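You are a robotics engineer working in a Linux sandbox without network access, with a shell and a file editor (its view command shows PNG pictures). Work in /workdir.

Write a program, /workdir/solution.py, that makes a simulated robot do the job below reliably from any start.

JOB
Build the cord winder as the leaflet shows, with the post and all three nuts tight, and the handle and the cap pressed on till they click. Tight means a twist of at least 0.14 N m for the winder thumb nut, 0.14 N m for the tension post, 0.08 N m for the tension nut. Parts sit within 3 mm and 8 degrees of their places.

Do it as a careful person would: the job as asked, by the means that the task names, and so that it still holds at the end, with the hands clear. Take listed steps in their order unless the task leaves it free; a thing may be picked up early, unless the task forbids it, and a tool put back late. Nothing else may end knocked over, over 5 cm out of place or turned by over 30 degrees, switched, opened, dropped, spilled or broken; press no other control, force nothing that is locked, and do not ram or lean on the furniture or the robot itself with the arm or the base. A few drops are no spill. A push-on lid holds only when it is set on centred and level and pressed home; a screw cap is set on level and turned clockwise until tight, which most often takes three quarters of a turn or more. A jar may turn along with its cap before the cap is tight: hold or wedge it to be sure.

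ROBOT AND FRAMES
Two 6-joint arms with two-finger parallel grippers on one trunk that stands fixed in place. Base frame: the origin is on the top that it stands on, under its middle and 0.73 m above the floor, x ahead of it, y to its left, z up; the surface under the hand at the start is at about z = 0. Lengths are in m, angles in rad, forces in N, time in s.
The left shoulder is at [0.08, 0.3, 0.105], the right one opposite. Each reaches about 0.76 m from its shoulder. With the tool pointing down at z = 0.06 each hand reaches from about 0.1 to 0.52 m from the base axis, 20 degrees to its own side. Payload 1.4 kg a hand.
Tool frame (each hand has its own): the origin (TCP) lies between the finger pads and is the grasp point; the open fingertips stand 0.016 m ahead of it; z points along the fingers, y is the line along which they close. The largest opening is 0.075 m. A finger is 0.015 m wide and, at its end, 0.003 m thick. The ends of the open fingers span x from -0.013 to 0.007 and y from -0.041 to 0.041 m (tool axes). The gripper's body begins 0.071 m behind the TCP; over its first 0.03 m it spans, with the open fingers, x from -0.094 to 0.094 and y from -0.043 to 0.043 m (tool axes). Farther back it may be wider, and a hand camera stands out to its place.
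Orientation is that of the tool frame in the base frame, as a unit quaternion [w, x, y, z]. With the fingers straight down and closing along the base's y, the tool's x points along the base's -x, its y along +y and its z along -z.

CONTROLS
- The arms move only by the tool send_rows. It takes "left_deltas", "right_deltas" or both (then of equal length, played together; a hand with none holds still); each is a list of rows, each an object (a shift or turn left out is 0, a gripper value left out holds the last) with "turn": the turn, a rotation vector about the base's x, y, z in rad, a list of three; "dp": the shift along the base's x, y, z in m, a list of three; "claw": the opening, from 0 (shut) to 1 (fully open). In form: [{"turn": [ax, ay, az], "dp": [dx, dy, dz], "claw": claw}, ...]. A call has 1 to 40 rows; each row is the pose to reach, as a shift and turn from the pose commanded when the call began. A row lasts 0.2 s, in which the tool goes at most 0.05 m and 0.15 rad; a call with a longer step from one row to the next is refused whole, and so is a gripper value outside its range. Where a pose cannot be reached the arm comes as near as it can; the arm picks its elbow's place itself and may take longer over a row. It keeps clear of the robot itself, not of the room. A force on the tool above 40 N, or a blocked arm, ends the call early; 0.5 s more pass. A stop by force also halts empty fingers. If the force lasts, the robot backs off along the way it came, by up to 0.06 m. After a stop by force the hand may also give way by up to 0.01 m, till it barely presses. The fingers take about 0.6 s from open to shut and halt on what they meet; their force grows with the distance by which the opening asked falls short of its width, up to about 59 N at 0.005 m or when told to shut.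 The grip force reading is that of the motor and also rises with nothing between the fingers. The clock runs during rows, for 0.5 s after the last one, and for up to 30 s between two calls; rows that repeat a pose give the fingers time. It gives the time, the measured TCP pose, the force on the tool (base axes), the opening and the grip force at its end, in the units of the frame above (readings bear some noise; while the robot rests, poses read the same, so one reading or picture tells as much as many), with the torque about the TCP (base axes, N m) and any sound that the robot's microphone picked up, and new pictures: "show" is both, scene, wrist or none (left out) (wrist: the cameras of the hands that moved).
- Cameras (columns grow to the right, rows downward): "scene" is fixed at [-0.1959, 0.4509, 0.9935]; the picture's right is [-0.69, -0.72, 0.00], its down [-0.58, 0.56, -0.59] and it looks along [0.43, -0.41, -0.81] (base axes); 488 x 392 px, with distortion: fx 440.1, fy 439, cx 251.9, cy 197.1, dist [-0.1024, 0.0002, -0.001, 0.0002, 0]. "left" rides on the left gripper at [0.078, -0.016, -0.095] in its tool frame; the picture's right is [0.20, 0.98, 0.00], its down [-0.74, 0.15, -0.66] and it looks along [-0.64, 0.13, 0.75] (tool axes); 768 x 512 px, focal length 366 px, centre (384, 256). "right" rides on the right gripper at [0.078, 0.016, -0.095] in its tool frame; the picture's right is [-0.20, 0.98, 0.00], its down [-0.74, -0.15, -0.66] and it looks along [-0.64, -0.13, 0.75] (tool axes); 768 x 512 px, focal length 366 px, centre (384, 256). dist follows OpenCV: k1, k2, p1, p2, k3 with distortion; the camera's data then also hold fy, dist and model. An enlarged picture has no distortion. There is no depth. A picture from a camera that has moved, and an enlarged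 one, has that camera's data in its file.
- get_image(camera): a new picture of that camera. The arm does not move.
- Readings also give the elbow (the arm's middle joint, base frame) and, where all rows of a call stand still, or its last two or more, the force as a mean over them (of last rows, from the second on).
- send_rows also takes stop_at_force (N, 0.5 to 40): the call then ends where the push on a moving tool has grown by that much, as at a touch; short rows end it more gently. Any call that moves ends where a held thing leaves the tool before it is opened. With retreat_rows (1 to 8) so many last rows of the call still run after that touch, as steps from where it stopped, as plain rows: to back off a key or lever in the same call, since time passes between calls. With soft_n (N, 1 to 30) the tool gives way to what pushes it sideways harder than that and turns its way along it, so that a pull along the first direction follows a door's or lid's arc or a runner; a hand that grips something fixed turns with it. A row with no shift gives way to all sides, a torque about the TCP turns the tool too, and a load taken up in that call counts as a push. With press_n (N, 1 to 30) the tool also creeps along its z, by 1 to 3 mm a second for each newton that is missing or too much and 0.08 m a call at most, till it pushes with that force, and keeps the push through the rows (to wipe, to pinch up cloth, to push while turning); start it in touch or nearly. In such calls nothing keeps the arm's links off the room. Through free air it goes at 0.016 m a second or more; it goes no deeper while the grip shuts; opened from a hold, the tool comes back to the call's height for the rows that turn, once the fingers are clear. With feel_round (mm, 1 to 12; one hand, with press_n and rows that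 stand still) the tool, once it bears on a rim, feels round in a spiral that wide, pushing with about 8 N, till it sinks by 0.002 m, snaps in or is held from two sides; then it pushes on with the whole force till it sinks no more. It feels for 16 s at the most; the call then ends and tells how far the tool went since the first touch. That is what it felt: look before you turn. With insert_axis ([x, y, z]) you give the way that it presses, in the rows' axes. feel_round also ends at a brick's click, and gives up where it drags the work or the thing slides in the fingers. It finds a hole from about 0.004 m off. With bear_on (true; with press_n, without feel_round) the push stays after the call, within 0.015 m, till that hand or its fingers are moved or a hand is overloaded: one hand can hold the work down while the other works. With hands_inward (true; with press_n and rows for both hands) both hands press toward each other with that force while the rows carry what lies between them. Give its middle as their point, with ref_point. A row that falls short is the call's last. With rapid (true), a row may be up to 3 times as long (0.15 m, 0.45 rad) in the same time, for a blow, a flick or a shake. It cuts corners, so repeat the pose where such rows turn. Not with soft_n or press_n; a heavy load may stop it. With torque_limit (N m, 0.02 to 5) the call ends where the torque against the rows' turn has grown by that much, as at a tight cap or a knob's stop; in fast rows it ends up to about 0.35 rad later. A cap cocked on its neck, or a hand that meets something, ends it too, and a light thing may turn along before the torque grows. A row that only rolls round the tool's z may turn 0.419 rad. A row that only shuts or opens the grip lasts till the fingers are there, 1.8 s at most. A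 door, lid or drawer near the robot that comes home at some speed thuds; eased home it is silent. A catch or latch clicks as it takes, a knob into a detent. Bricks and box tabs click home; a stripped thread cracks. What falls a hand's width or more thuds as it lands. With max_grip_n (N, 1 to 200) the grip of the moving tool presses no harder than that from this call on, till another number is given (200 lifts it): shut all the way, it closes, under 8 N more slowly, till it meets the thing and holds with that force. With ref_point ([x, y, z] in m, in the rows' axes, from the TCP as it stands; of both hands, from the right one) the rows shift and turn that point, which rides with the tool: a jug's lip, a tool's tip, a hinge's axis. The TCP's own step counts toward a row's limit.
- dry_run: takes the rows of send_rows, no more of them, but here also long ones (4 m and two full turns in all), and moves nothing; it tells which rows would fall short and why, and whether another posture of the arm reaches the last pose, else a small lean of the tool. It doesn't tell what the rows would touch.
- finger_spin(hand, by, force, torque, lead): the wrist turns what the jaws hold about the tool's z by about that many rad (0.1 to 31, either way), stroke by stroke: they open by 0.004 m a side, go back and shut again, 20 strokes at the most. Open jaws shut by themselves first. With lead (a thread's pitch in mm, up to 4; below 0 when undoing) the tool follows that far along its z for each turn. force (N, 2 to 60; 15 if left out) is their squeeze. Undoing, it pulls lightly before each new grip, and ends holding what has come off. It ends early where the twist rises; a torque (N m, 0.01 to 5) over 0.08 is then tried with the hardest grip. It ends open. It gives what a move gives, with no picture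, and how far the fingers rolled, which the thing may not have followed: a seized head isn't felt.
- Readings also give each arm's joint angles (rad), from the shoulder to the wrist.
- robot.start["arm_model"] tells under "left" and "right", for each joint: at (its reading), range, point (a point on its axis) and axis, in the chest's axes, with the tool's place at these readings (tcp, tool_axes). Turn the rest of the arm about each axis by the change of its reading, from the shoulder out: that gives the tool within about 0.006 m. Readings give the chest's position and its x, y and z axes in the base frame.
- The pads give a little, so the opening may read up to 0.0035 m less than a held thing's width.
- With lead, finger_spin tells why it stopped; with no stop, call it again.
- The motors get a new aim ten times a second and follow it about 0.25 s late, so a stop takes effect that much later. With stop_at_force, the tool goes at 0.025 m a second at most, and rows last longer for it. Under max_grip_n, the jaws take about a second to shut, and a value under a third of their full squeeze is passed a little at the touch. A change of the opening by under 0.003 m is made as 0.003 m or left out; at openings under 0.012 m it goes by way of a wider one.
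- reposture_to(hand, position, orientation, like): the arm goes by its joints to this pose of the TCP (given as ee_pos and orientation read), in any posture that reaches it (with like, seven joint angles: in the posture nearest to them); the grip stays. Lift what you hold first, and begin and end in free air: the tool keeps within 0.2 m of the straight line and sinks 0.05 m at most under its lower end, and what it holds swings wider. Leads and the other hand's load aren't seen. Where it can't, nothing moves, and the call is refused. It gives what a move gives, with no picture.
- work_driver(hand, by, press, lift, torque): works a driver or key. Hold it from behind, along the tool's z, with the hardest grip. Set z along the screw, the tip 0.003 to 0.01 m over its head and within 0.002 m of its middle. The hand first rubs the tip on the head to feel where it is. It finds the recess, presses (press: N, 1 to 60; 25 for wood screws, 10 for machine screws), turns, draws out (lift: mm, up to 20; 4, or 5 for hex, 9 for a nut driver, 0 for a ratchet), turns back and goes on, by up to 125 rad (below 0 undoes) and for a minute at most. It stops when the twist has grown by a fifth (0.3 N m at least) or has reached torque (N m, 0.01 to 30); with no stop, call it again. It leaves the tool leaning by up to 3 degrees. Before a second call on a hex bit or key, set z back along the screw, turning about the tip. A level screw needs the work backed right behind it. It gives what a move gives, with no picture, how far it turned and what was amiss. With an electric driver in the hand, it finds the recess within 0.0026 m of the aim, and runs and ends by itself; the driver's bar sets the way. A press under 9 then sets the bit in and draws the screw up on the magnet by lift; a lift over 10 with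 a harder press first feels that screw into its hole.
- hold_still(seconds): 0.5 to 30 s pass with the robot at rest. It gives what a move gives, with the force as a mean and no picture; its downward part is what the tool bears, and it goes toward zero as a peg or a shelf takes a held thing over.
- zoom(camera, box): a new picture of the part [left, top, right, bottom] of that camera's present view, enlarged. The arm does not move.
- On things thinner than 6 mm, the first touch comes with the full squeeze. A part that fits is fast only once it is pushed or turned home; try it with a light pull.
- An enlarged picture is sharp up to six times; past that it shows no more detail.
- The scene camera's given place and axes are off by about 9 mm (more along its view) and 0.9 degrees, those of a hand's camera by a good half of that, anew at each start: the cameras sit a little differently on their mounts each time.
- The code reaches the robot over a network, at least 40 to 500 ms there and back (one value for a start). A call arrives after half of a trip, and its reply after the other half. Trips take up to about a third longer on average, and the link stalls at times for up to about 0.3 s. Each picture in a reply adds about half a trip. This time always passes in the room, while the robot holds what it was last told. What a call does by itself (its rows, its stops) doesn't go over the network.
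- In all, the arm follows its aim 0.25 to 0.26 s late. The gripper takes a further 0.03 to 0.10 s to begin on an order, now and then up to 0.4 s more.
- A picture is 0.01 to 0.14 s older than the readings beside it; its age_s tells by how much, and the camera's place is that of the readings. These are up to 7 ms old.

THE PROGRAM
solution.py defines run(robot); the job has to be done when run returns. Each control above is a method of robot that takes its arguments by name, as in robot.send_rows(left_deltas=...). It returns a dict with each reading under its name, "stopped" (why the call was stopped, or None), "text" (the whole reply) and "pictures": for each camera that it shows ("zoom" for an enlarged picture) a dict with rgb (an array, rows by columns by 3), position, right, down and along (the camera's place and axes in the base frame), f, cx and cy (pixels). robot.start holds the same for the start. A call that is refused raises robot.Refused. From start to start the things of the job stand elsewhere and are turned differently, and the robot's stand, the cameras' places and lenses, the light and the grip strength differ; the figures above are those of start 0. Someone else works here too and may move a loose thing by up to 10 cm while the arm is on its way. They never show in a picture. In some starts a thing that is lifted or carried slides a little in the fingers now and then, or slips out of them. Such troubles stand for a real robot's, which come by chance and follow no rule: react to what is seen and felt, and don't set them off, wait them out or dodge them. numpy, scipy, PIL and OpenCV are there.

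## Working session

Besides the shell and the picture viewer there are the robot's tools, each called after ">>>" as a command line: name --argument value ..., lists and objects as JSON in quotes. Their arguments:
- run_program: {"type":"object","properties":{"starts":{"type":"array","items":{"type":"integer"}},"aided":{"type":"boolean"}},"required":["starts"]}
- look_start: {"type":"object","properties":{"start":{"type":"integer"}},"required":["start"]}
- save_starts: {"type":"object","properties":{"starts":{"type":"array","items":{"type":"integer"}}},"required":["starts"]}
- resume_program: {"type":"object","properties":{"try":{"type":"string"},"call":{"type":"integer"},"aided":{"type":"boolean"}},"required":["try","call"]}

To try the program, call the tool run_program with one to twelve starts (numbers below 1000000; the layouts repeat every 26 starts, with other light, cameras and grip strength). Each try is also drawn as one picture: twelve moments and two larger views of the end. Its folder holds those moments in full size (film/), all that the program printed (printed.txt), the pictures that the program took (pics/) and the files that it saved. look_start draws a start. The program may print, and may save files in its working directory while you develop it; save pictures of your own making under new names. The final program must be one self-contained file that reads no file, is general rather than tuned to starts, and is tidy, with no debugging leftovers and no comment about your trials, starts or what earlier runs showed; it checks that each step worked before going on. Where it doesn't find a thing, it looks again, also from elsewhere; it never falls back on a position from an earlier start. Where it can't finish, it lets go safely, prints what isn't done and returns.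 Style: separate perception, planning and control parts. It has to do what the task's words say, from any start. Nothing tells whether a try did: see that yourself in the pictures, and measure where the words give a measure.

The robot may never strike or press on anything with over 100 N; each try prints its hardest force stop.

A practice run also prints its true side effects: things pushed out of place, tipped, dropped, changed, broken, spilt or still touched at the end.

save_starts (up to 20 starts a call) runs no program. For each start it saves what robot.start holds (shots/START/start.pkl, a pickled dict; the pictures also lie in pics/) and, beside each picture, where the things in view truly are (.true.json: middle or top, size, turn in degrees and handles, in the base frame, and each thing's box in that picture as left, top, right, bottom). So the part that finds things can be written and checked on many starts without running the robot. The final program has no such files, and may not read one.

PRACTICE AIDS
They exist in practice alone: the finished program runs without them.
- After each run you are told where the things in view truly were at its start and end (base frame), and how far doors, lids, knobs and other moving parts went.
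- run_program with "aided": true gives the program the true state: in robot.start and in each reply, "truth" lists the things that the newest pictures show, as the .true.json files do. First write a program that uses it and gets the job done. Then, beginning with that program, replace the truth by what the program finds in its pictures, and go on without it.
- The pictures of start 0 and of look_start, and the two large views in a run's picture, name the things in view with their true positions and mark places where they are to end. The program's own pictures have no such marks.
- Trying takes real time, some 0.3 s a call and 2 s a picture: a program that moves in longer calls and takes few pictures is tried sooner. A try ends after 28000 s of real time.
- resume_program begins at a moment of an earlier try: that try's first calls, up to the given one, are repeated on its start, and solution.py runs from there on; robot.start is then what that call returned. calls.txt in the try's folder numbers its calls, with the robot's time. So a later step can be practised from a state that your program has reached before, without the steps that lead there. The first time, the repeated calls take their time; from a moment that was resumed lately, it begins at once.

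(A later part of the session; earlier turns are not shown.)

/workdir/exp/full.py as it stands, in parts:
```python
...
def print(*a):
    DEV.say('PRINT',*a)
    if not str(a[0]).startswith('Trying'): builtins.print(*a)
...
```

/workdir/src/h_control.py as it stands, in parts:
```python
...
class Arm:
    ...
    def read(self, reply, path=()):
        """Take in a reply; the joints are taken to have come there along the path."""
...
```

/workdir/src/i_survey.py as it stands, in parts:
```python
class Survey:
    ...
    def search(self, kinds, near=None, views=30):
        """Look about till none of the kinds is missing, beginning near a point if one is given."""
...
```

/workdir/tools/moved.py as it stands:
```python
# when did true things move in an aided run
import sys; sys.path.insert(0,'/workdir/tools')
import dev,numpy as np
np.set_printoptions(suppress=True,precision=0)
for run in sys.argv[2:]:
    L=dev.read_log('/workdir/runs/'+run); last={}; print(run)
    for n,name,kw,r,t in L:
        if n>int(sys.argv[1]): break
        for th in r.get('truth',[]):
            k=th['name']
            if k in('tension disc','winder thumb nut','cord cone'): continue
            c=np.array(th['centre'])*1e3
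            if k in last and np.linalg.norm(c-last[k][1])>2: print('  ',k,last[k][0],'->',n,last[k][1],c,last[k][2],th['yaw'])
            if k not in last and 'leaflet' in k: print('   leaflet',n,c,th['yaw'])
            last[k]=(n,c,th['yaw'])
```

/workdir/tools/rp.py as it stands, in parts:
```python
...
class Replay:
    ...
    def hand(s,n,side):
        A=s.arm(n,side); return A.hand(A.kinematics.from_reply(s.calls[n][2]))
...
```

```bash
cd /workdir; for r in runs/025_*; do echo "== $r"; grep "PRINT" $r/log.txt | cut -c1-150 | head -12; done; python tools/moved.py 9999 025_start102 | grep -i "leaflet\|tension nut"; grep -v "^ok" /tmp/bench0.txt | cut -c1-200
```

```text
== runs/025_start100
 537 PRINT Trying again, as the reel core is not where it was
1136 PRINT The cord winder is built.
== runs/025_start101
1063 PRINT The cord winder is built.
== runs/025_start102
 114 PRINT Trying again, as the right arm was stopped: stopped in row 16 (right hand): the held thing left the tool; the commanded pose is now the mea
 135 PRINT Trying again, as the right arm was stopped: stopped in row 5 (right hand): the held thing left the tool; the commanded pose is now the meas
 986 PRINT Trying again, as the right arm was stopped: stopped in row 19 (right hand): the held thing left the tool; the commanded pose is now the mea
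1148 PRINT Trying again, as the tension nut cannot be found
1225 PRINT Trying again, as the tension nut cannot be found
1301 PRINT Trying again, as the tension nut cannot be found
1377 PRINT Trying again, as the tension nut cannot be found
1458 PRINT Trying again, as the tension nut cannot be found
1540 PRINT Trying again, as the tension nut cannot be found
1617 PRINT Trying again, as the tension nut cannot be found
1699 PRINT Trying again, as the tension nut cannot be found
1781 PRINT Trying again, as the tension nut cannot be found
== runs/025_start91
 887 PRINT Trying again, as the right arm was stopped: stopped in row 11 (right hand): the held thing left the tool; the commanded pose is now the mea
1083 PRINT The cord winder is built.
== runs/025_start92
1104 PRINT The cord winder is built.
== runs/025_start93
 125 PRINT Trying again, as the tension nut is not where it was
1058 PRINT The cord winder is built.
== runs/025_start94
  34 PRINT Trying again, as the left arm was stopped: stopped in row 4 (left hand): the held thing left the tool; the commanded pose is now the measur
 668 PRINT Trying again, as the tension post is not where it was
1154 PRINT The cord winder is built.
== runs/025_start95
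 154 PRINT Trying again, as the left arm was stopped: stopped in row 8 (left hand): the held thing left the tool; the commanded pose is now the measur
 512 PRINT Trying again, as the right arm was stopped: stopped in row 1 (right hand): the held thing left the tool; the commanded pose is now the meas
 597 PRINT Trying again, as the drive flange does not go down
1170 PRINT The cord winder is built.
== runs/025_start96
 188 PRINT Trying again, as the crank wheel is not where it was
 549 PRINT Trying again, as the reel core does not go down
 613 PRINT Trying again, as the reel core does not go down
 677 PRINT Trying again, as the reel core does not go down
 747 PRINT Trying again, as the top flange does not go down
1195 PRINT Trying again, as there is no room to turn the tension nut
1288 PRINT The cord winder is built.
== runs/025_start97
 194 PRINT Trying again, as the idler gear does not go down
 360 PRINT Trying again, as the fingers met something over the thumb nut
 646 PRINT Trying again, as the fingers did not close on the thumb nut
 853 PRINT Trying again, as the right arm was stopped: stopped in row 8 (right hand): the held thing left the tool; the commanded pose is now the meas
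1250 PRINT The cord winder is built.
== runs/025_start98
 285 PRINT Trying again, as the crank handle is not where it was
 689 PRINT Trying again, as the tension post is not where it was
1084 PRINT The cord winder is built.
== runs/025_start99
1248 PRINT The cord winder is built.
   leaflet 2 [499. 143. 133.] -49.0
   cord winder leaflet 963 -> 986 [499. 143. 133.] [510. 172. 133.] -49.0 -41.0
FAIL 158 49 tension nut [ 753 -184    7] r 703 near CONE:30,CONE:31,CONE:44 72s FAIL n as it lies
FAIL 249 84 tension nut [ 781 -250    7] r 723 near  12s FAIL n as it lies
FAIL 294 42 tension post [ 780 -351    9] r 721 near  52s FAIL n as it lies
FAIL 330 79 tension nut [ 774 -315    6] r 714 near  25s shove tension nut R [-6. 24.  0.] 56 | FAIL n as it lies
FAIL 492 63 thumb nut [ 757 -289    7] r 697 near BOARD:39 30s FAIL n as it lies
FAIL 588 42 tension nut [ 757 -377    7] r 701 near  20s shove tension nut R [-6. 24.  0.] 53 | FAIL n as it lies
FAIL 607 63 tension post [ 719 -144    9] r 677 near BEHIND_LEAFLET:15,LEAFLET:22,CONE:26 38s FAIL n as it lies
done 700 failed 7
```

```bash
cd /workdir && cat tools/L.sh; tools/L.sh 025_start102 900 1100 | grep -v "stroke\|twist" | cut -c1-170 | head -70; echo; tools/L.sh 025_start102 95 140 | cut -c1-170; tools/L.sh 025_start94 28 40 | cut -c1-170
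```

```text
#!/bin/bash
grep -v "riddle\| search \|stroke\|twist \|colour\|board sup" /workdir/runs/$1/log.txt | tr -s ' ' | awk "\$1>=$2 && \$1<=$3" | cut -c1-${W:-160}
 902 touch below 7.3 None [ 2.7 -0.1 1.1]
 903 closed gap 26.9 of 28.0 [ 0.56 0.65 -0.16] [ 2.7 -0.3 0.1]
 907 load sup 0.76 [ 0.4 -0.11 -0.34 -0.19 -0.12 -0.04]
 907 hover lean 156 gap 26.9 [-0.4 0.41 0.25 0.09 -0.09 0.01] true z 87 (est 87.1) tilt 1 yaw 15
 911 gate 24.6 try 0 droop 2.0 [ 0.3 0.1 28.3] [-0.6 -0. 19.6] [0.9 0.9 0.6] true z 73 (est 73.6) tilt 0 yaw 15
 913 load sup 0.73 [ 0.07 0.01 -0.11 -0.02 -0.24 -0.06]
 919 check sup 0.83 vis 0.90 [-0.1 -0.8 0.2 0.1 -0.2 1.5]
 919 STEP tension spring t 1836 cpu 91
 922 inspect tension spring right [ 505.8 -184.3 5.4] 0/z-0/0.61/1.00 lead 0.34
 922 plan 3.2 ('right', 8) 
 925 refit sup 0.44 [ 0.6 -0. 1.2] doubt 1.5
 928 touch below 4.0 3.5 [-1.8 0.9 5.3]
 930 closed gap 9.0 of 9.4 [ 0.7 -0.3 1.7] [ 1.4 1. -0.4]
 935 load sup 0.25 [-0.2 -0.1 0.4 0.1 -1.1 -0.2]
 935 hover lean 9 gap 9.0 [-1.2 1.5 0.7 -0. 0.1 0.2] true z 91 (est 90.9) tilt 1 yaw -33
 942 gate 23.6 try 0 droop 4.7 [-0.8 -0.6 28. ] [-1. -0. 21.9] [ 1.6 -1. 4.2] true z 83 (est 81.9) tilt 0 yaw -34
 944 load sup 0.36 [ -3.6 -0.1 3.9 0. -23.4 0.1]
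 948 load sup 0.33 [-0.04 -0.08 0.18 0.07 -0.4 0.06]
 948 hover lean 33 gap 9.0 [-0.32 -0.54 0.46 -0.19 -0.22 0.02] true z 98 (est 93.0) tilt 23 yaw -32
 952 gate 23.6 try 0 droop 0.3 [ 0.4 0.2 25.9] [-1.1 0.3 17.7] [1. 0.5 1.4] true z 83 (est 77.6) tilt 23 yaw -32
 954 load sup 0.40 [ 0.1 -0.08 -0.19 0.09 0. 0.01]
 960 check sup 0.55 vis 1.00 [ 0.3 0.3 8.2 1. 1.7 60.1]
 963 check sup 0.47 vis 0.79 [ 0.1 0.8 -0.4 0.2 -1.3 179.9]
 968 closed gap 9.0 of 9.4 [ 0.5 1. -0.9] [-0.6 0.2 0.6]
 974 check sup 0.47 vis 0.78 [-0.4 0.3 -1.3 0.7 -0.2 60. ]
 974 STEP cord guide t 1917 cpu 94
 977 inspect cord guide right [ 709. -289. 41.] 0/z13/0.99/1.00 0/z13/0.99/1.00 0/z13/1.00/0.99 92/z3/0.39/0.06 92/z6/0.32/-0.02 lead 0.72
 977 plan 13.0 ('right', 50) 
 980 refit sup 0.91 [0. 0.6 1. ] doubt 2.1
 982 touch below 37.5 None [4.5 0.3 0.7]
 984 closed gap 15.7 of 16.7 [ 1. -0.4 5.9] [ 0. -0.8 0.1]
 986 PRINT Trying again, as the right arm was stopped: stopped in row 19 (right hand): the held thing left the tool; the commanded pose is now the measured one
 996 check sup 0.18 vis 0.84 [-0.6 0.4 3.9 0.5 1.2 -0.1]
 999 check sup 0.22 vis 0.84 [-1. -0.7 2.9 -1.1 -0.8 -0.5]
1003 check sup 0.09 vis 0.85 [ 0.2 -0.2 1.4 -0.3 -0.2 1.3]
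1007 gone tension nut [ 524.6 -123.9 6.2]
1008 found cord guide [ 563.8 -111.8 25.2] tilt 86 sup 0.87 vis 0.83 [0.6 1. 0.1] rest
1011 inspect cord guide right [ 563.8 -111.8 25.2] 86/z20/0.97/1.00 86/z20/0.97/1.00 86/z20/0.96/0.99 86/z20/0.96/0.99 97/z11/0.40/0.11 lead 0.68
1011 plan 22.3 ('right', 41) layover
1014 refit sup 0.80 [ 0.3 2.1 -0.6] doubt 1.8
1016 touch below 6.4 None [ 0.3 -0.4 1.7]
1017 closed gap 17.0 of 18.1 [-3.5 -0.9 -6.4] [-0.7 -0.8 1.6]
1021 load sup 0.73 [ 0.3 -0.2 -1.1 -0. -0.1 -0.1]
1030 inspect cord guide right [ 380.8 -298.4 28.6] 0/z-0/0.89/1.00 0/z-0/0.89/1.00 90/z-0/0.36/0.04 90/z-0/0.35/0.04 86/z1/0.30/-0.07 lead 0.62
1030 plan 2.8 ('right', 8) 
1033 refit sup 0.94 [ 0.8 0.7 -1.5] doubt 1.3
1036 touch below 25.7 None [-1.3 -0.5 1.4]
1037 closed gap 7.8 of 8.0 [ 0.67 -0.27 -0.53] [-1.8 -0.2 0. ]
1041 load sup 0.71 [-0.17 -0.26 0.28 0.06 -0.14 -0.02]
1041 hover lean 8 gap 7.8 [ 0.11 0.01 -0.32 0.03 -0.05 0.02] true z 52 (est 51.7) tilt 0 yaw -45
1045 gate 12.0 try 0 droop 0.3 [ 0. -0.2 14.2] [ 0.3 -0. 6.1] [0.5 1.1 0.1] true z 37 (est 36.4) tilt 0 yaw -45
1051 check sup 0.95 vis 0.92 [ 0.11 -0.06 -0.8 -0.41 0.61 0.91]
1054 check sup 0.97 vis 0.84 [-0.09 -0.32 0.09 0.09 -0.07 0.3 ]
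1054 STEP tension nut t 2079 cpu 116

 99 found idler cap [ 41.2 -141.5 6.4] tilt 0 sup 0.88 vis 1.00 [0.8 1. 0. ] rest
 99 surveyed; missing [] 16 cpu 43
 99 STEP reel pinion t 256 cpu 43
 103 inspect tension post right [ 419.8 -178. 22.9] 90/z14/0.54/1.00 90/z14/0.51/0.87 90/z14/0.20/-0.59 lead 0.27
 103 aside tension post right 90
 106 refit sup 0.58 [-0.2 -1.2 -1.7] doubt 1.4
 109 touch below 2.9 1.7 [ 1.3 -0.4 6.7]
 112 closed gap 17.0 of 18.0 [0.03 0.41 0.06] [-1.3 -1.1 0. ]
 114 PRINT Trying again, as the right arm was stopped: stopped in row 16 (right hand): the held thing left the tool; the commanded pose is now the measured one
 124 found tension post [ 379.4 -285. 8.9] tilt 90 sup 0.59 vis 1.00 [0.95 1. 0. ] rest
 127 inspect reel pinion right [173.4 2.6 34.7] 0/z-0/0.65/1.00 99/z-0/0.23/-0.26 96/z3/0.23/-0.30 99/z-0/0.16/-0.49 180/z-0/0.16/-0.50 lead 0.38
 127 plan 3.2 ('right', 16) 
 130 refit sup 0.70 [-0.05 0.65 -0.66] doubt 1.5
 132 touch below 50.1 None [ 0.5 -0.7 1.6]
 133 closed gap 14.2 of 15.1 [-0.3 1.7 -0.3] [0.4 0. 0.6]
 135 PRINT Trying again, as the right arm was stopped: stopped in row 5 (right hand): the held thing left the tool; the commanded pose is now the measured one
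 34 PRINT Trying again, as the left arm was stopped: stopped in row 4 (left hand): the held thing left the tool; the commanded pose is now the measured one
```

View /workdir/runs/025_start102/film.png

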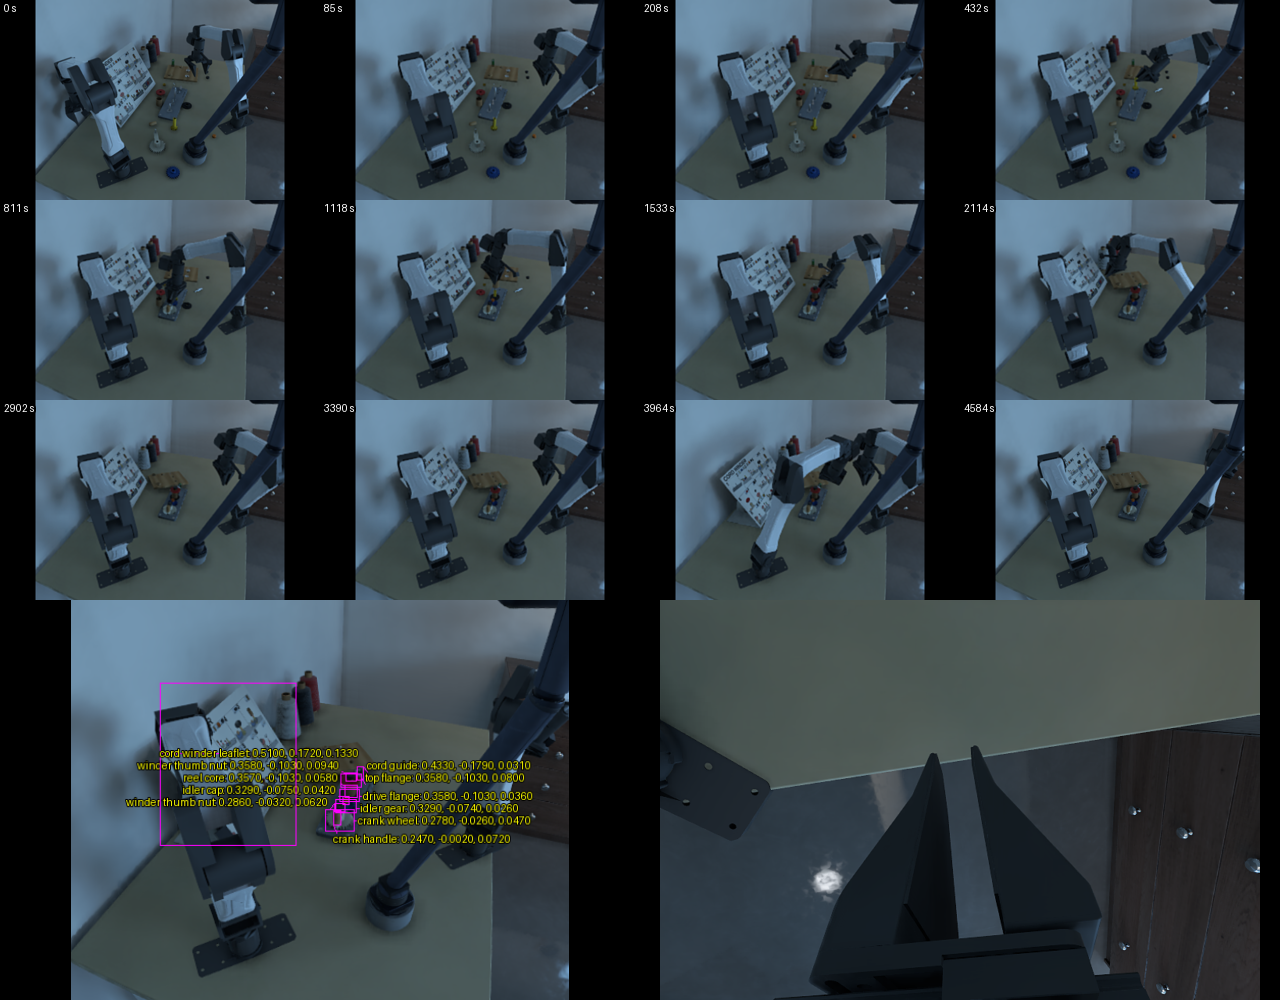

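```bash
cd /workdir && cat > /tmp/d6.py <<'E'
exec(open('/workdir/tools/rp.py').read())
import re
for run in sorted(glob.glob('runs/025*'))+sorted(glob.glob('runs/024*')):
  R=Replay(run[5:]); L=open(run+'/log.txt').read().split('STEP cord guide')[1]; m=re.search(r'(\d+) +closed gap (.*)',L); n=int(m.group(1)); pl=re.search(r'plan (.*)',L).group(1)
  side='right' if 'right' in pl else 'left'
  def T(k,name): return next((np.r_[np.array(t['centre'])*1e3,t['yaw'],t['tilt']] for t in R.calls[k][2].get('truth',[]) if name in t['name']),np.zeros(5)*np.nan)
  print(run[9:],pl,m.group(2)[:13],'hand',(R.hand(n+1,side)-R.hand(n,side))[:3,3]*1e3,'closing',T(n,'guide')-T(n-1,'guide'),'lift',T(n+1,'guide')-T(n,'guide'),'board',T(n+1,'board')-T(n-1,'board'),R.calls[n+1][2][side+'_finger_gap'],R.calls[n+1][2][side+'_contact_force'])
E
python /tmp/d6.py | tr -s ' ' | sed 's/\. / /g'
```

```text
start100 6.5 ('right', 50) 7.7 of 8.0 [1 hand [-13.3 -14 25.1] closing [ 1 0 2 -4 0.] lift [-12 -11 25 0 1.] board [1 0 0 1 0.] 0.0077 [3.7, -1.0, 0.3]
start101 6.6 ('right', 54) 7.8 of 8.0 [0 hand [-15.9 -12.4 23.2] closing [ 0 0 0 -4 0.] lift [-16 -10 22 0 1.] board [0 0 0 0 0.] 0.0078 [1.7, -0.1, 0.0]
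start102 13.0 ('right', 50) 15.7 of 16.7 hand [-19.7 -8.1 12.2] closing [ 0 0 0 -5 0.] lift [-19 -6 11 -4 1.] board [-20 2 6 -4 3.] 0.0147 [5.3, 0.5, -2.4]
start91 5.2 ('right', 50) 7.9 of 8.0 [0 hand [-10.4 -10.3 29.6] closing [-1 1 0 0 0.] lift [-10 -10 30 0 0.] board [0 0 0 0 0.] 0.0079 [0.5, 1.3, -1.5]
start92 3.6 ('right', 24) 7.7 of 8.0 [1 hand [-9.1 -1 33 ] closing [-1 0 0 -1 0.] lift [-9 0 32 0 1.] board [0 0 0 0 0.] 0.0077 [2.5, -0.6, 0.3]
start93 3.6 ('right', 24) 8.0 of 8.0 [ hand [-9.5 2.7 37.2] closing [0 0 0 1 0.] lift [-9 4 37 0 0.] board [nan nan nan nan nan] 0.008 [3.5, -2.6, 1.0]
start94 6.0 ('right', 50) 7.6 of 8.0 [- hand [-15.7 -11.5 24.4] closing [ 1 -2 0 -3 1.] lift [-16 -8 24 0 1.] board [nan nan nan nan nan] 0.0076 [2.9, -0.9, 0.0]
start95 6.1 ('right', 50) 7.7 of 8.0 [0 hand [-14.9 -14 24.2] closing [ 1 -1 0 -3 0.] lift [-15 -11 23 0 1.] board [-1 0 0 0 0.] 0.0077 [3.1, -1.0, 0.0]
start96 2.9 ('right', 8) 7.8 of 8.0 [ hand [-3.7 -0.3 36.1] closing [0 0 0 1 0.] lift [-4 0 36 -1 0.] board [nan nan nan nan nan] 0.0078 [0.2, -0.9, -1.3]
start97 6.9 ('right', 54) 7.8 of 8.0 [0 hand [-16.5 -12.8 24.1] closing [ 0 0 0 -5 0.] lift [-16 -10 23 0 1.] board [0 0 0 0 0.] 0.0078 [7.1, -1.3, 0.3]
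start98 2.6 ('right', 0) 7.8 of 8.0 [ hand [ 1.4 1.5 35.9] closing [0 0 0 0 0.] lift [ 0 0 35 0 0.] board [0 0 0 0 0.] 0.0078 [-0.1, -0.2, -2.2]
start99 6.6 ('right', 54) 7.6 of 8.0 [ hand [-14.6 -14 22.8] closing [ 0 0 0 -4 0.] lift [-14 -12 22 0 1.] board [0 0 0 0 0.] 0.0076 [3.2, -2.0, 0.0]
start65 4.7 ('right', 37) 17.2 of 18.0 hand [-3.8 -6.2 34.3] closing [0 0 0 0 0.] lift [0 0 0 0 0.] board [0 0 0 0 0.] 0.0172 [-0.9, 0.4, -1.8]
start68 6.0 ('right', 50) 7.7 of 8.0 [- hand [-15.2 -11.3 24.3] closing [ 0 0 0 -3 0.] lift [-15 -8 24 0 1.] board [nan nan nan nan nan] 0.0077 [2.9, -0.8, 0.4]
start75 6.9 ('right', 50) 22.4 of 23.6 hand [-0.2 0.7 36.9] closing [nan nan nan nan nan] lift [nan nan nan nan nan] board [0 0 0 0 0.] 0.0223 [-1.4, -1.4, -0.7]
start76 10.1 ('right', 50) 16.9 of 18.0 hand [-0 -1.7 34.3] closing [0 0 0 0 0.] lift [0 0 0 0 0.] board [0 0 0 0 0.] 0.0169 [0.1, 0.1, -2.1]
```

```bash
cd /workdir && python tools/moved.py 60 025_start94 025_start91 025_start97 025_start101 025_start95 025_start99| grep -v "  leaflet"; cat > /tmp/d7.py <<'E'
exec(open('/workdir/tools/rp.py').read())
R=Replay('025_start94')
for n in range(32,38):
    name,kw,r=R.calls[n]; print(n,name,[k for k in kw],r['left_finger_gap'],r['left_finger_force'],r['left_contact_force'],r['left_ee_pos'],r['stopped'],r.get('heard'))
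im=[cv2.imread('runs/025_start94/pics/000_%s.png'%c) for c in('scene','left')]
cv2.imwrite('v/a.png',np.hstack([cv2.resize(im[0],(637,512)),im[1]]))
E
python /tmp/d7.py
```

```text
025_start94
   cord winder leaflet 4 -> 5 [525. 114. 133.] [527. 101. 133.] -47.0 -45.0
   cord winder leaflet 5 -> 6 [527. 101. 133.] [447. 166. 157.] -45.0 -27.0
   cord winder leaflet 6 -> 7 [447. 166. 157.] [465. 176. 162.] -27.0 -22.0
   cord winder leaflet 7 -> 8 [465. 176. 162.] [452. 206. 161.] -22.0 -24.0
   cord winder leaflet 33 -> 34 [451. 206. 160.] [428. 206. 133.] -25.0 -26.0
   cord winder leaflet 38 -> 39 [428. 206. 133.] [426. 212. 133.] -26.0 -28.0
025_start91
025_start97
025_start101
025_start95
025_start99Traceback (most recent call last):
  File "/tmp/d7.py", line 4, in <module>
    name,kw,r=R.calls[n]; print(n,name,[k for k in kw],r['left_finger_gap'],r['left_finger_force'],r['left_contact_force'],r['left_ee_pos'],r['stopped'],r.get('heard'))
                                                       ~^^^^^^^^^^^^^^^^^^^
KeyError: 'left_finger_gap'
```

View /workdir/v/a.png

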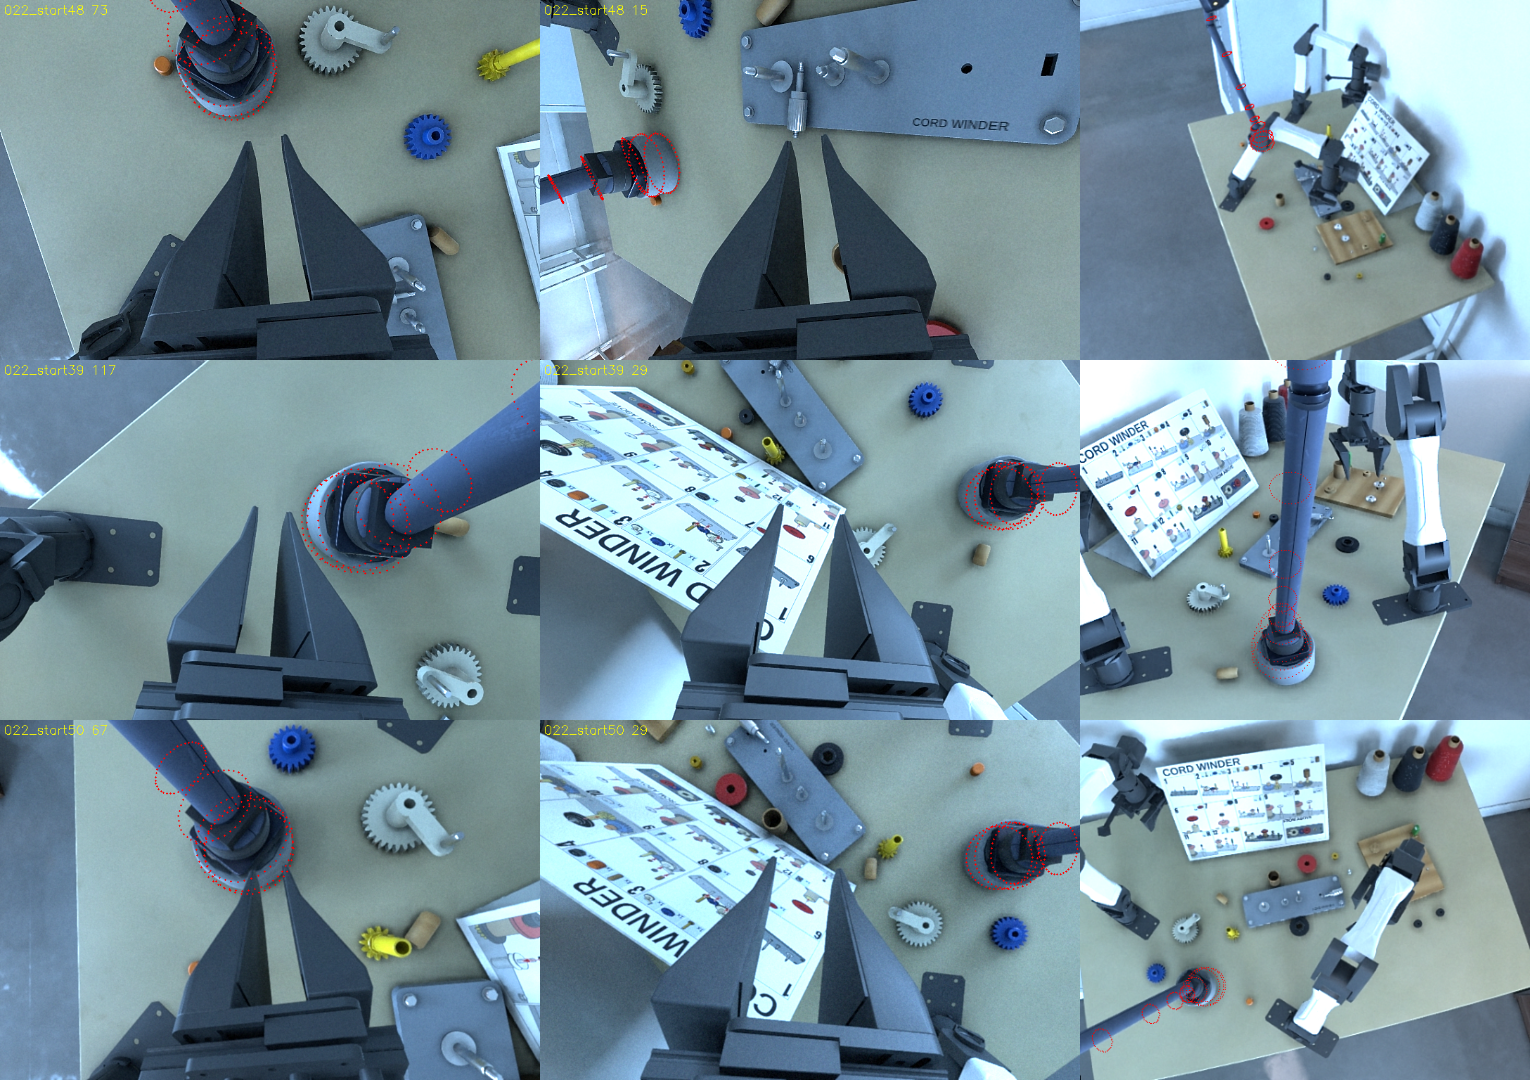

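```bash
cd /workdir && ls && wc -l src/*.py && cat src/i_rig.py
```

```text
exp
final_021.py
pics
runs
shots
solution.py
src
src_021
start0
tools
v
   260 src/a_geometry.py
   193 src/b_mesh.py
   208 src/c_models.py
   214 src/d_picture.py
   206 src/e_calibration.py
   363 src/f_finding.py
   211 src/f_scanning.py
   534 src/g_planning.py
   230 src/h_control.py
   175 src/i_rig.py
   219 src/i_survey.py
   303 src/j_skills.py
   406 src/k_job.py
  3522 total


# ======================================================================================
# Control: getting about and looking
# ======================================================================================

class Rig:
    """Both arms in the room. One of them works at a time, while the other is parked."""

    NARROW = 15 * MM
    # Joint angles of the right arm, mirrored for the left one.
    PARKED = np.array([0, -0.45, 0.4, -0.1, 0, 0])
    FIRST_VIEWS = np.array([[0.3, -0.2, -0.1, -0.1, 0.6, -1.9], [0.75, -0.55, 0.45, -0.1, 0, 0],
                            [1.05, -0.4, 0.2, -0.15, -0.6, 1.9], [0.55, -0.35, 0.1, -0.15, -0.8, 1.9]])

    def __init__(self, robot):
        self.calibration = Calibration(robot.start)
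        self.arms = {side: Arm(robot, model) for side, model in self.calibration.arms.items()}
        self.arms["left"].other, self.arms["right"].other = self.arms["right"], self.arms["left"]
        shoulders = [Thing(SHOULDER, upright(*arm.kinematics.origin[:2])) for arm in self.arms.values()]
        self.room = Room(TRUNK.things + shoulders)
        self.postures = {side: random_postures(arm.model) for side, arm in self.arms.items()}
        self.working, self.hold, self.troubled, self.last_view = None, None, False, {}

    @staticmethod
    def sided(arm, q):
        return q * (1 if arm.side == "right" else np.array([-1, 1, 1, 1, -1, -1]))

    def nearest(self, point):
        return min(self.arms.values(), key=lambda arm: np.linalg.norm(arm.kinematics.origin - point))

    def room_of(self, arm):
        """The room with the other arm parked in it."""
        return Room([*self.room.things, Thing(FOLDED_ARM, upright(*arm.other.kinematics.origin[:2]))])

    def body(self, arm, gap=0.0, load=None, without=()):
        return Body(arm.model, self.room_of(arm).without(*without), max(gap, arm.gap), load)

    def use(self, arm):
        if self.working not in (None, arm):
            self.park(self.working)
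        self.working = arm

    def park(self, arm):
        """Fold an arm up, in an unknown room with its hand narrow and before it swings. If it is adrift, the robot ends that."""
        if not self.room.of_shape(LEAFLET):
            arm.set_gap(self.NARROW)
            self.travel(arm, np.r_[arm.q[0], self.PARKED[1:]])
        self.travel(arm, self.sided(arm, self.PARKED + [0.2 * arm.adrift, 0, 0, -0.1 * arm.adrift, 0, 0]))
        if arm.adrift:
            arm.reposture(self.PARKED)
        self.working = None

    def travel(self, arm, q, gap=None, load=None, without=()):
        """Go to joint angles by a free route, setting the fingers to a gap on the way."""
        route = self.body(arm, gap or 0.0, load, without).route(arm.q, q)
        if route is None:
            raise Trouble(f"there is no free way for the {arm.side} arm")
        arm.move(route, claw=gap)

    def look(self, arm):
        self.last_view[arm.side] = view = arm.view()
        DEV.view(self, view)  #DEV
        return view

    def listen(self):
        for arm in self.arms.values():
            arm.heard = ""

    def clicked(self):
        """Whether something has clicked since the robot began to listen."""
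        return any(word in arm.heard for arm in self.arms.values() for word in ("snap", "click"))

    def first_views(self, arm, yaw):
        """Look over the middle of the table from near the shoulder, turned by a yaw."""
        views = []
        self.use(arm)
        for q, gap in zip(self.sided(arm, self.FIRST_VIEWS + [yaw, 0, 0, 0, 0, 0]), (30 * MM, self.NARROW, FULL_OPENING, self.NARROW)):
            route = first_reachable(self.body(arm, gap), arm.q, q[None])
            if route:
                arm.move(route, claw=gap)
                views.append(self.look(arm))
        return views

    def get_bearings(self):
        """Find the plate, the leaflet, the board and the arms' errors. Gives the leaflet's stand and the views taken."""
        views, stand = [], None
        for arm in self.arms.values():
            own = []
            for yaw in (0, 0.3, -0.3, 0.6):
                own += self.first_views(arm, yaw)
                arm.model.mount, support = fit_mount(own[-4:]) if own else (arm.model.mount, 0.0)
                waiting = own if support > 0.35 else []
                for _ in range(2):
                    waiting = [view for view in waiting if not sight_mark(self.calibration, view, PLATE)]
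                if stand is None and own:
                    stand = find_leaflet(views + own)
                    if stand is not None:
                        self.put_leaflet(stand)
                        self.room.put(TALL_THINGS, stand)
                        self.room.put(LOW_THINGS, np.eye(4))
                if support > 0.35 and stand is not None and self.calibration.plate is not None:
                    break
            else:
                raise Trouble(f"the {arm.side} camera does not show its fingers, the plate and the leaflet")
            self.room.put(PLATE, self.calibration.plate)
            views += own + self.calibrate(arm, PLATE, 6)
        self.calibration.anchor()
        stand = next(T for T in (find_leaflet(views[::2]), stand) if T is not None)
        self.put_leaflet(stand)
        self.room.put(PLATE, self.calibration.plate)
        self.room.put(TALL_THINGS)
        return stand, views

    def put_leaflet(self, stand):
        self.room.put(LEAFLET, stand @ LEAFLET_FACE)
        self.room.put(BEHIND_LEAFLET, stand)

    def calibrate(self, arm, mark, count):
        """Look at the plate or the board from the postures that tell most about the arm."""
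        postures, views = self.postures[arm.side], []
        low, high = mark.vertices.min(0), mark.vertices.max(0)
        outline = apply(self.calibration.place(mark), lattice(*np.linspace(0.93 * low[:2], 0.93 * high[:2], 4).T, [BOARD_TOP * MM]))
        quality = sharpness(self.last_view[arm.side], postures, outline)
        worth = np.sqrt(np.minimum(quality, 1.3).mean(1)) * ((quality > 0).mean(1) > 0.7)
        choice = np.argsort(-worth * np.random.default_rng(2).uniform(0.7, 1, len(worth)))[:min(300, (worth > 0).sum())]
        self.use(arm)
        choice = choice[self.body(arm).clearance(postures[choice]) > Body.MARGIN + 4 * MM][:80]
        for _ in range(min(count, len(choice))):
            choice = np.array(sorted(choice, key=lambda i: -worth[i] * self.calibration.gain(arm.side, postures[i], mark)))
            route = first_reachable(self.body(arm), arm.q, postures[choice])
            if route is None:
                break
            arm.move(route)
            choice = choice[np.abs(postures[choice] - route[-1]).max(1) > 0.01]
            views.append(self.look(arm))
            self.sight_marks(views[-1])
        return views

    def look_at(self, point, radius, avoid=(), axis=None):
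        """Bring a camera near a point, looking from none of the directions to avoid. Gives its arm and the view."""
        def remoteness(arm):
            distance = np.linalg.norm((arm.kinematics.origin - point)[:2])
            return max(distance, 0.45) - 0.01 * (arm is self.working) + 0.001 * distance

        for arm in sorted(self.arms.values(), key=remoteness):
            body = self.body(arm, self.NARROW)
            route = first_reachable(body, arm.q, viewing_postures(body, arm.q, point, radius, avoid, axis))
            if route:
                self.use(arm)
                arm.move(route, claw=self.NARROW)
                return arm, self.look(arm)
        raise OutOfSight("no camera can be brought near enough")

    def sight_marks(self, view):
        """Improve the calibration with what a view shows of the plate and the board."""
        for mark in (PLATE, BOARD)[:len(self.calibration.marks)]:
            sight_mark(self.calibration, view, mark, [thing for thing in self.room.things if thing.kind])
            self.room.put(mark, self.calibration.place(mark))

    def height_doubt(self, view, point):
        """How far off the view may be in the height of a point."""
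        up = view.camera[2, :3]
        return 1.5 * np.sqrt(up @ self.calibration.doubt(view, point)[:3, :3] @ up) + 0.5 * MM

    def misplacement(self, view, load=()):
        """The motion that takes things on the plate from where they are to where this view shows them."""
        plate, back = self.calibration.plate, inv(view.camera)
        near = [thing for thing in (*self.room.things, *load) if thing.kind and np.linalg.norm(thing.middle - plate[:3, 3]) < 0.22]
        fit = fit_in_view(view, PLATE, plate, 9 * self.calibration.doubt(view, plate[:3, 3]), (7, 5, 3, 2, 2),
                          others=[(thing.mesh, back @ thing.pose) for thing in near], count=1000)
        if fit.support < 0.4:
            return np.eye(4)
        self.calibration.add(view, fit, PLATE)
        return view.camera @ fit.pose @ inv(plate)
```

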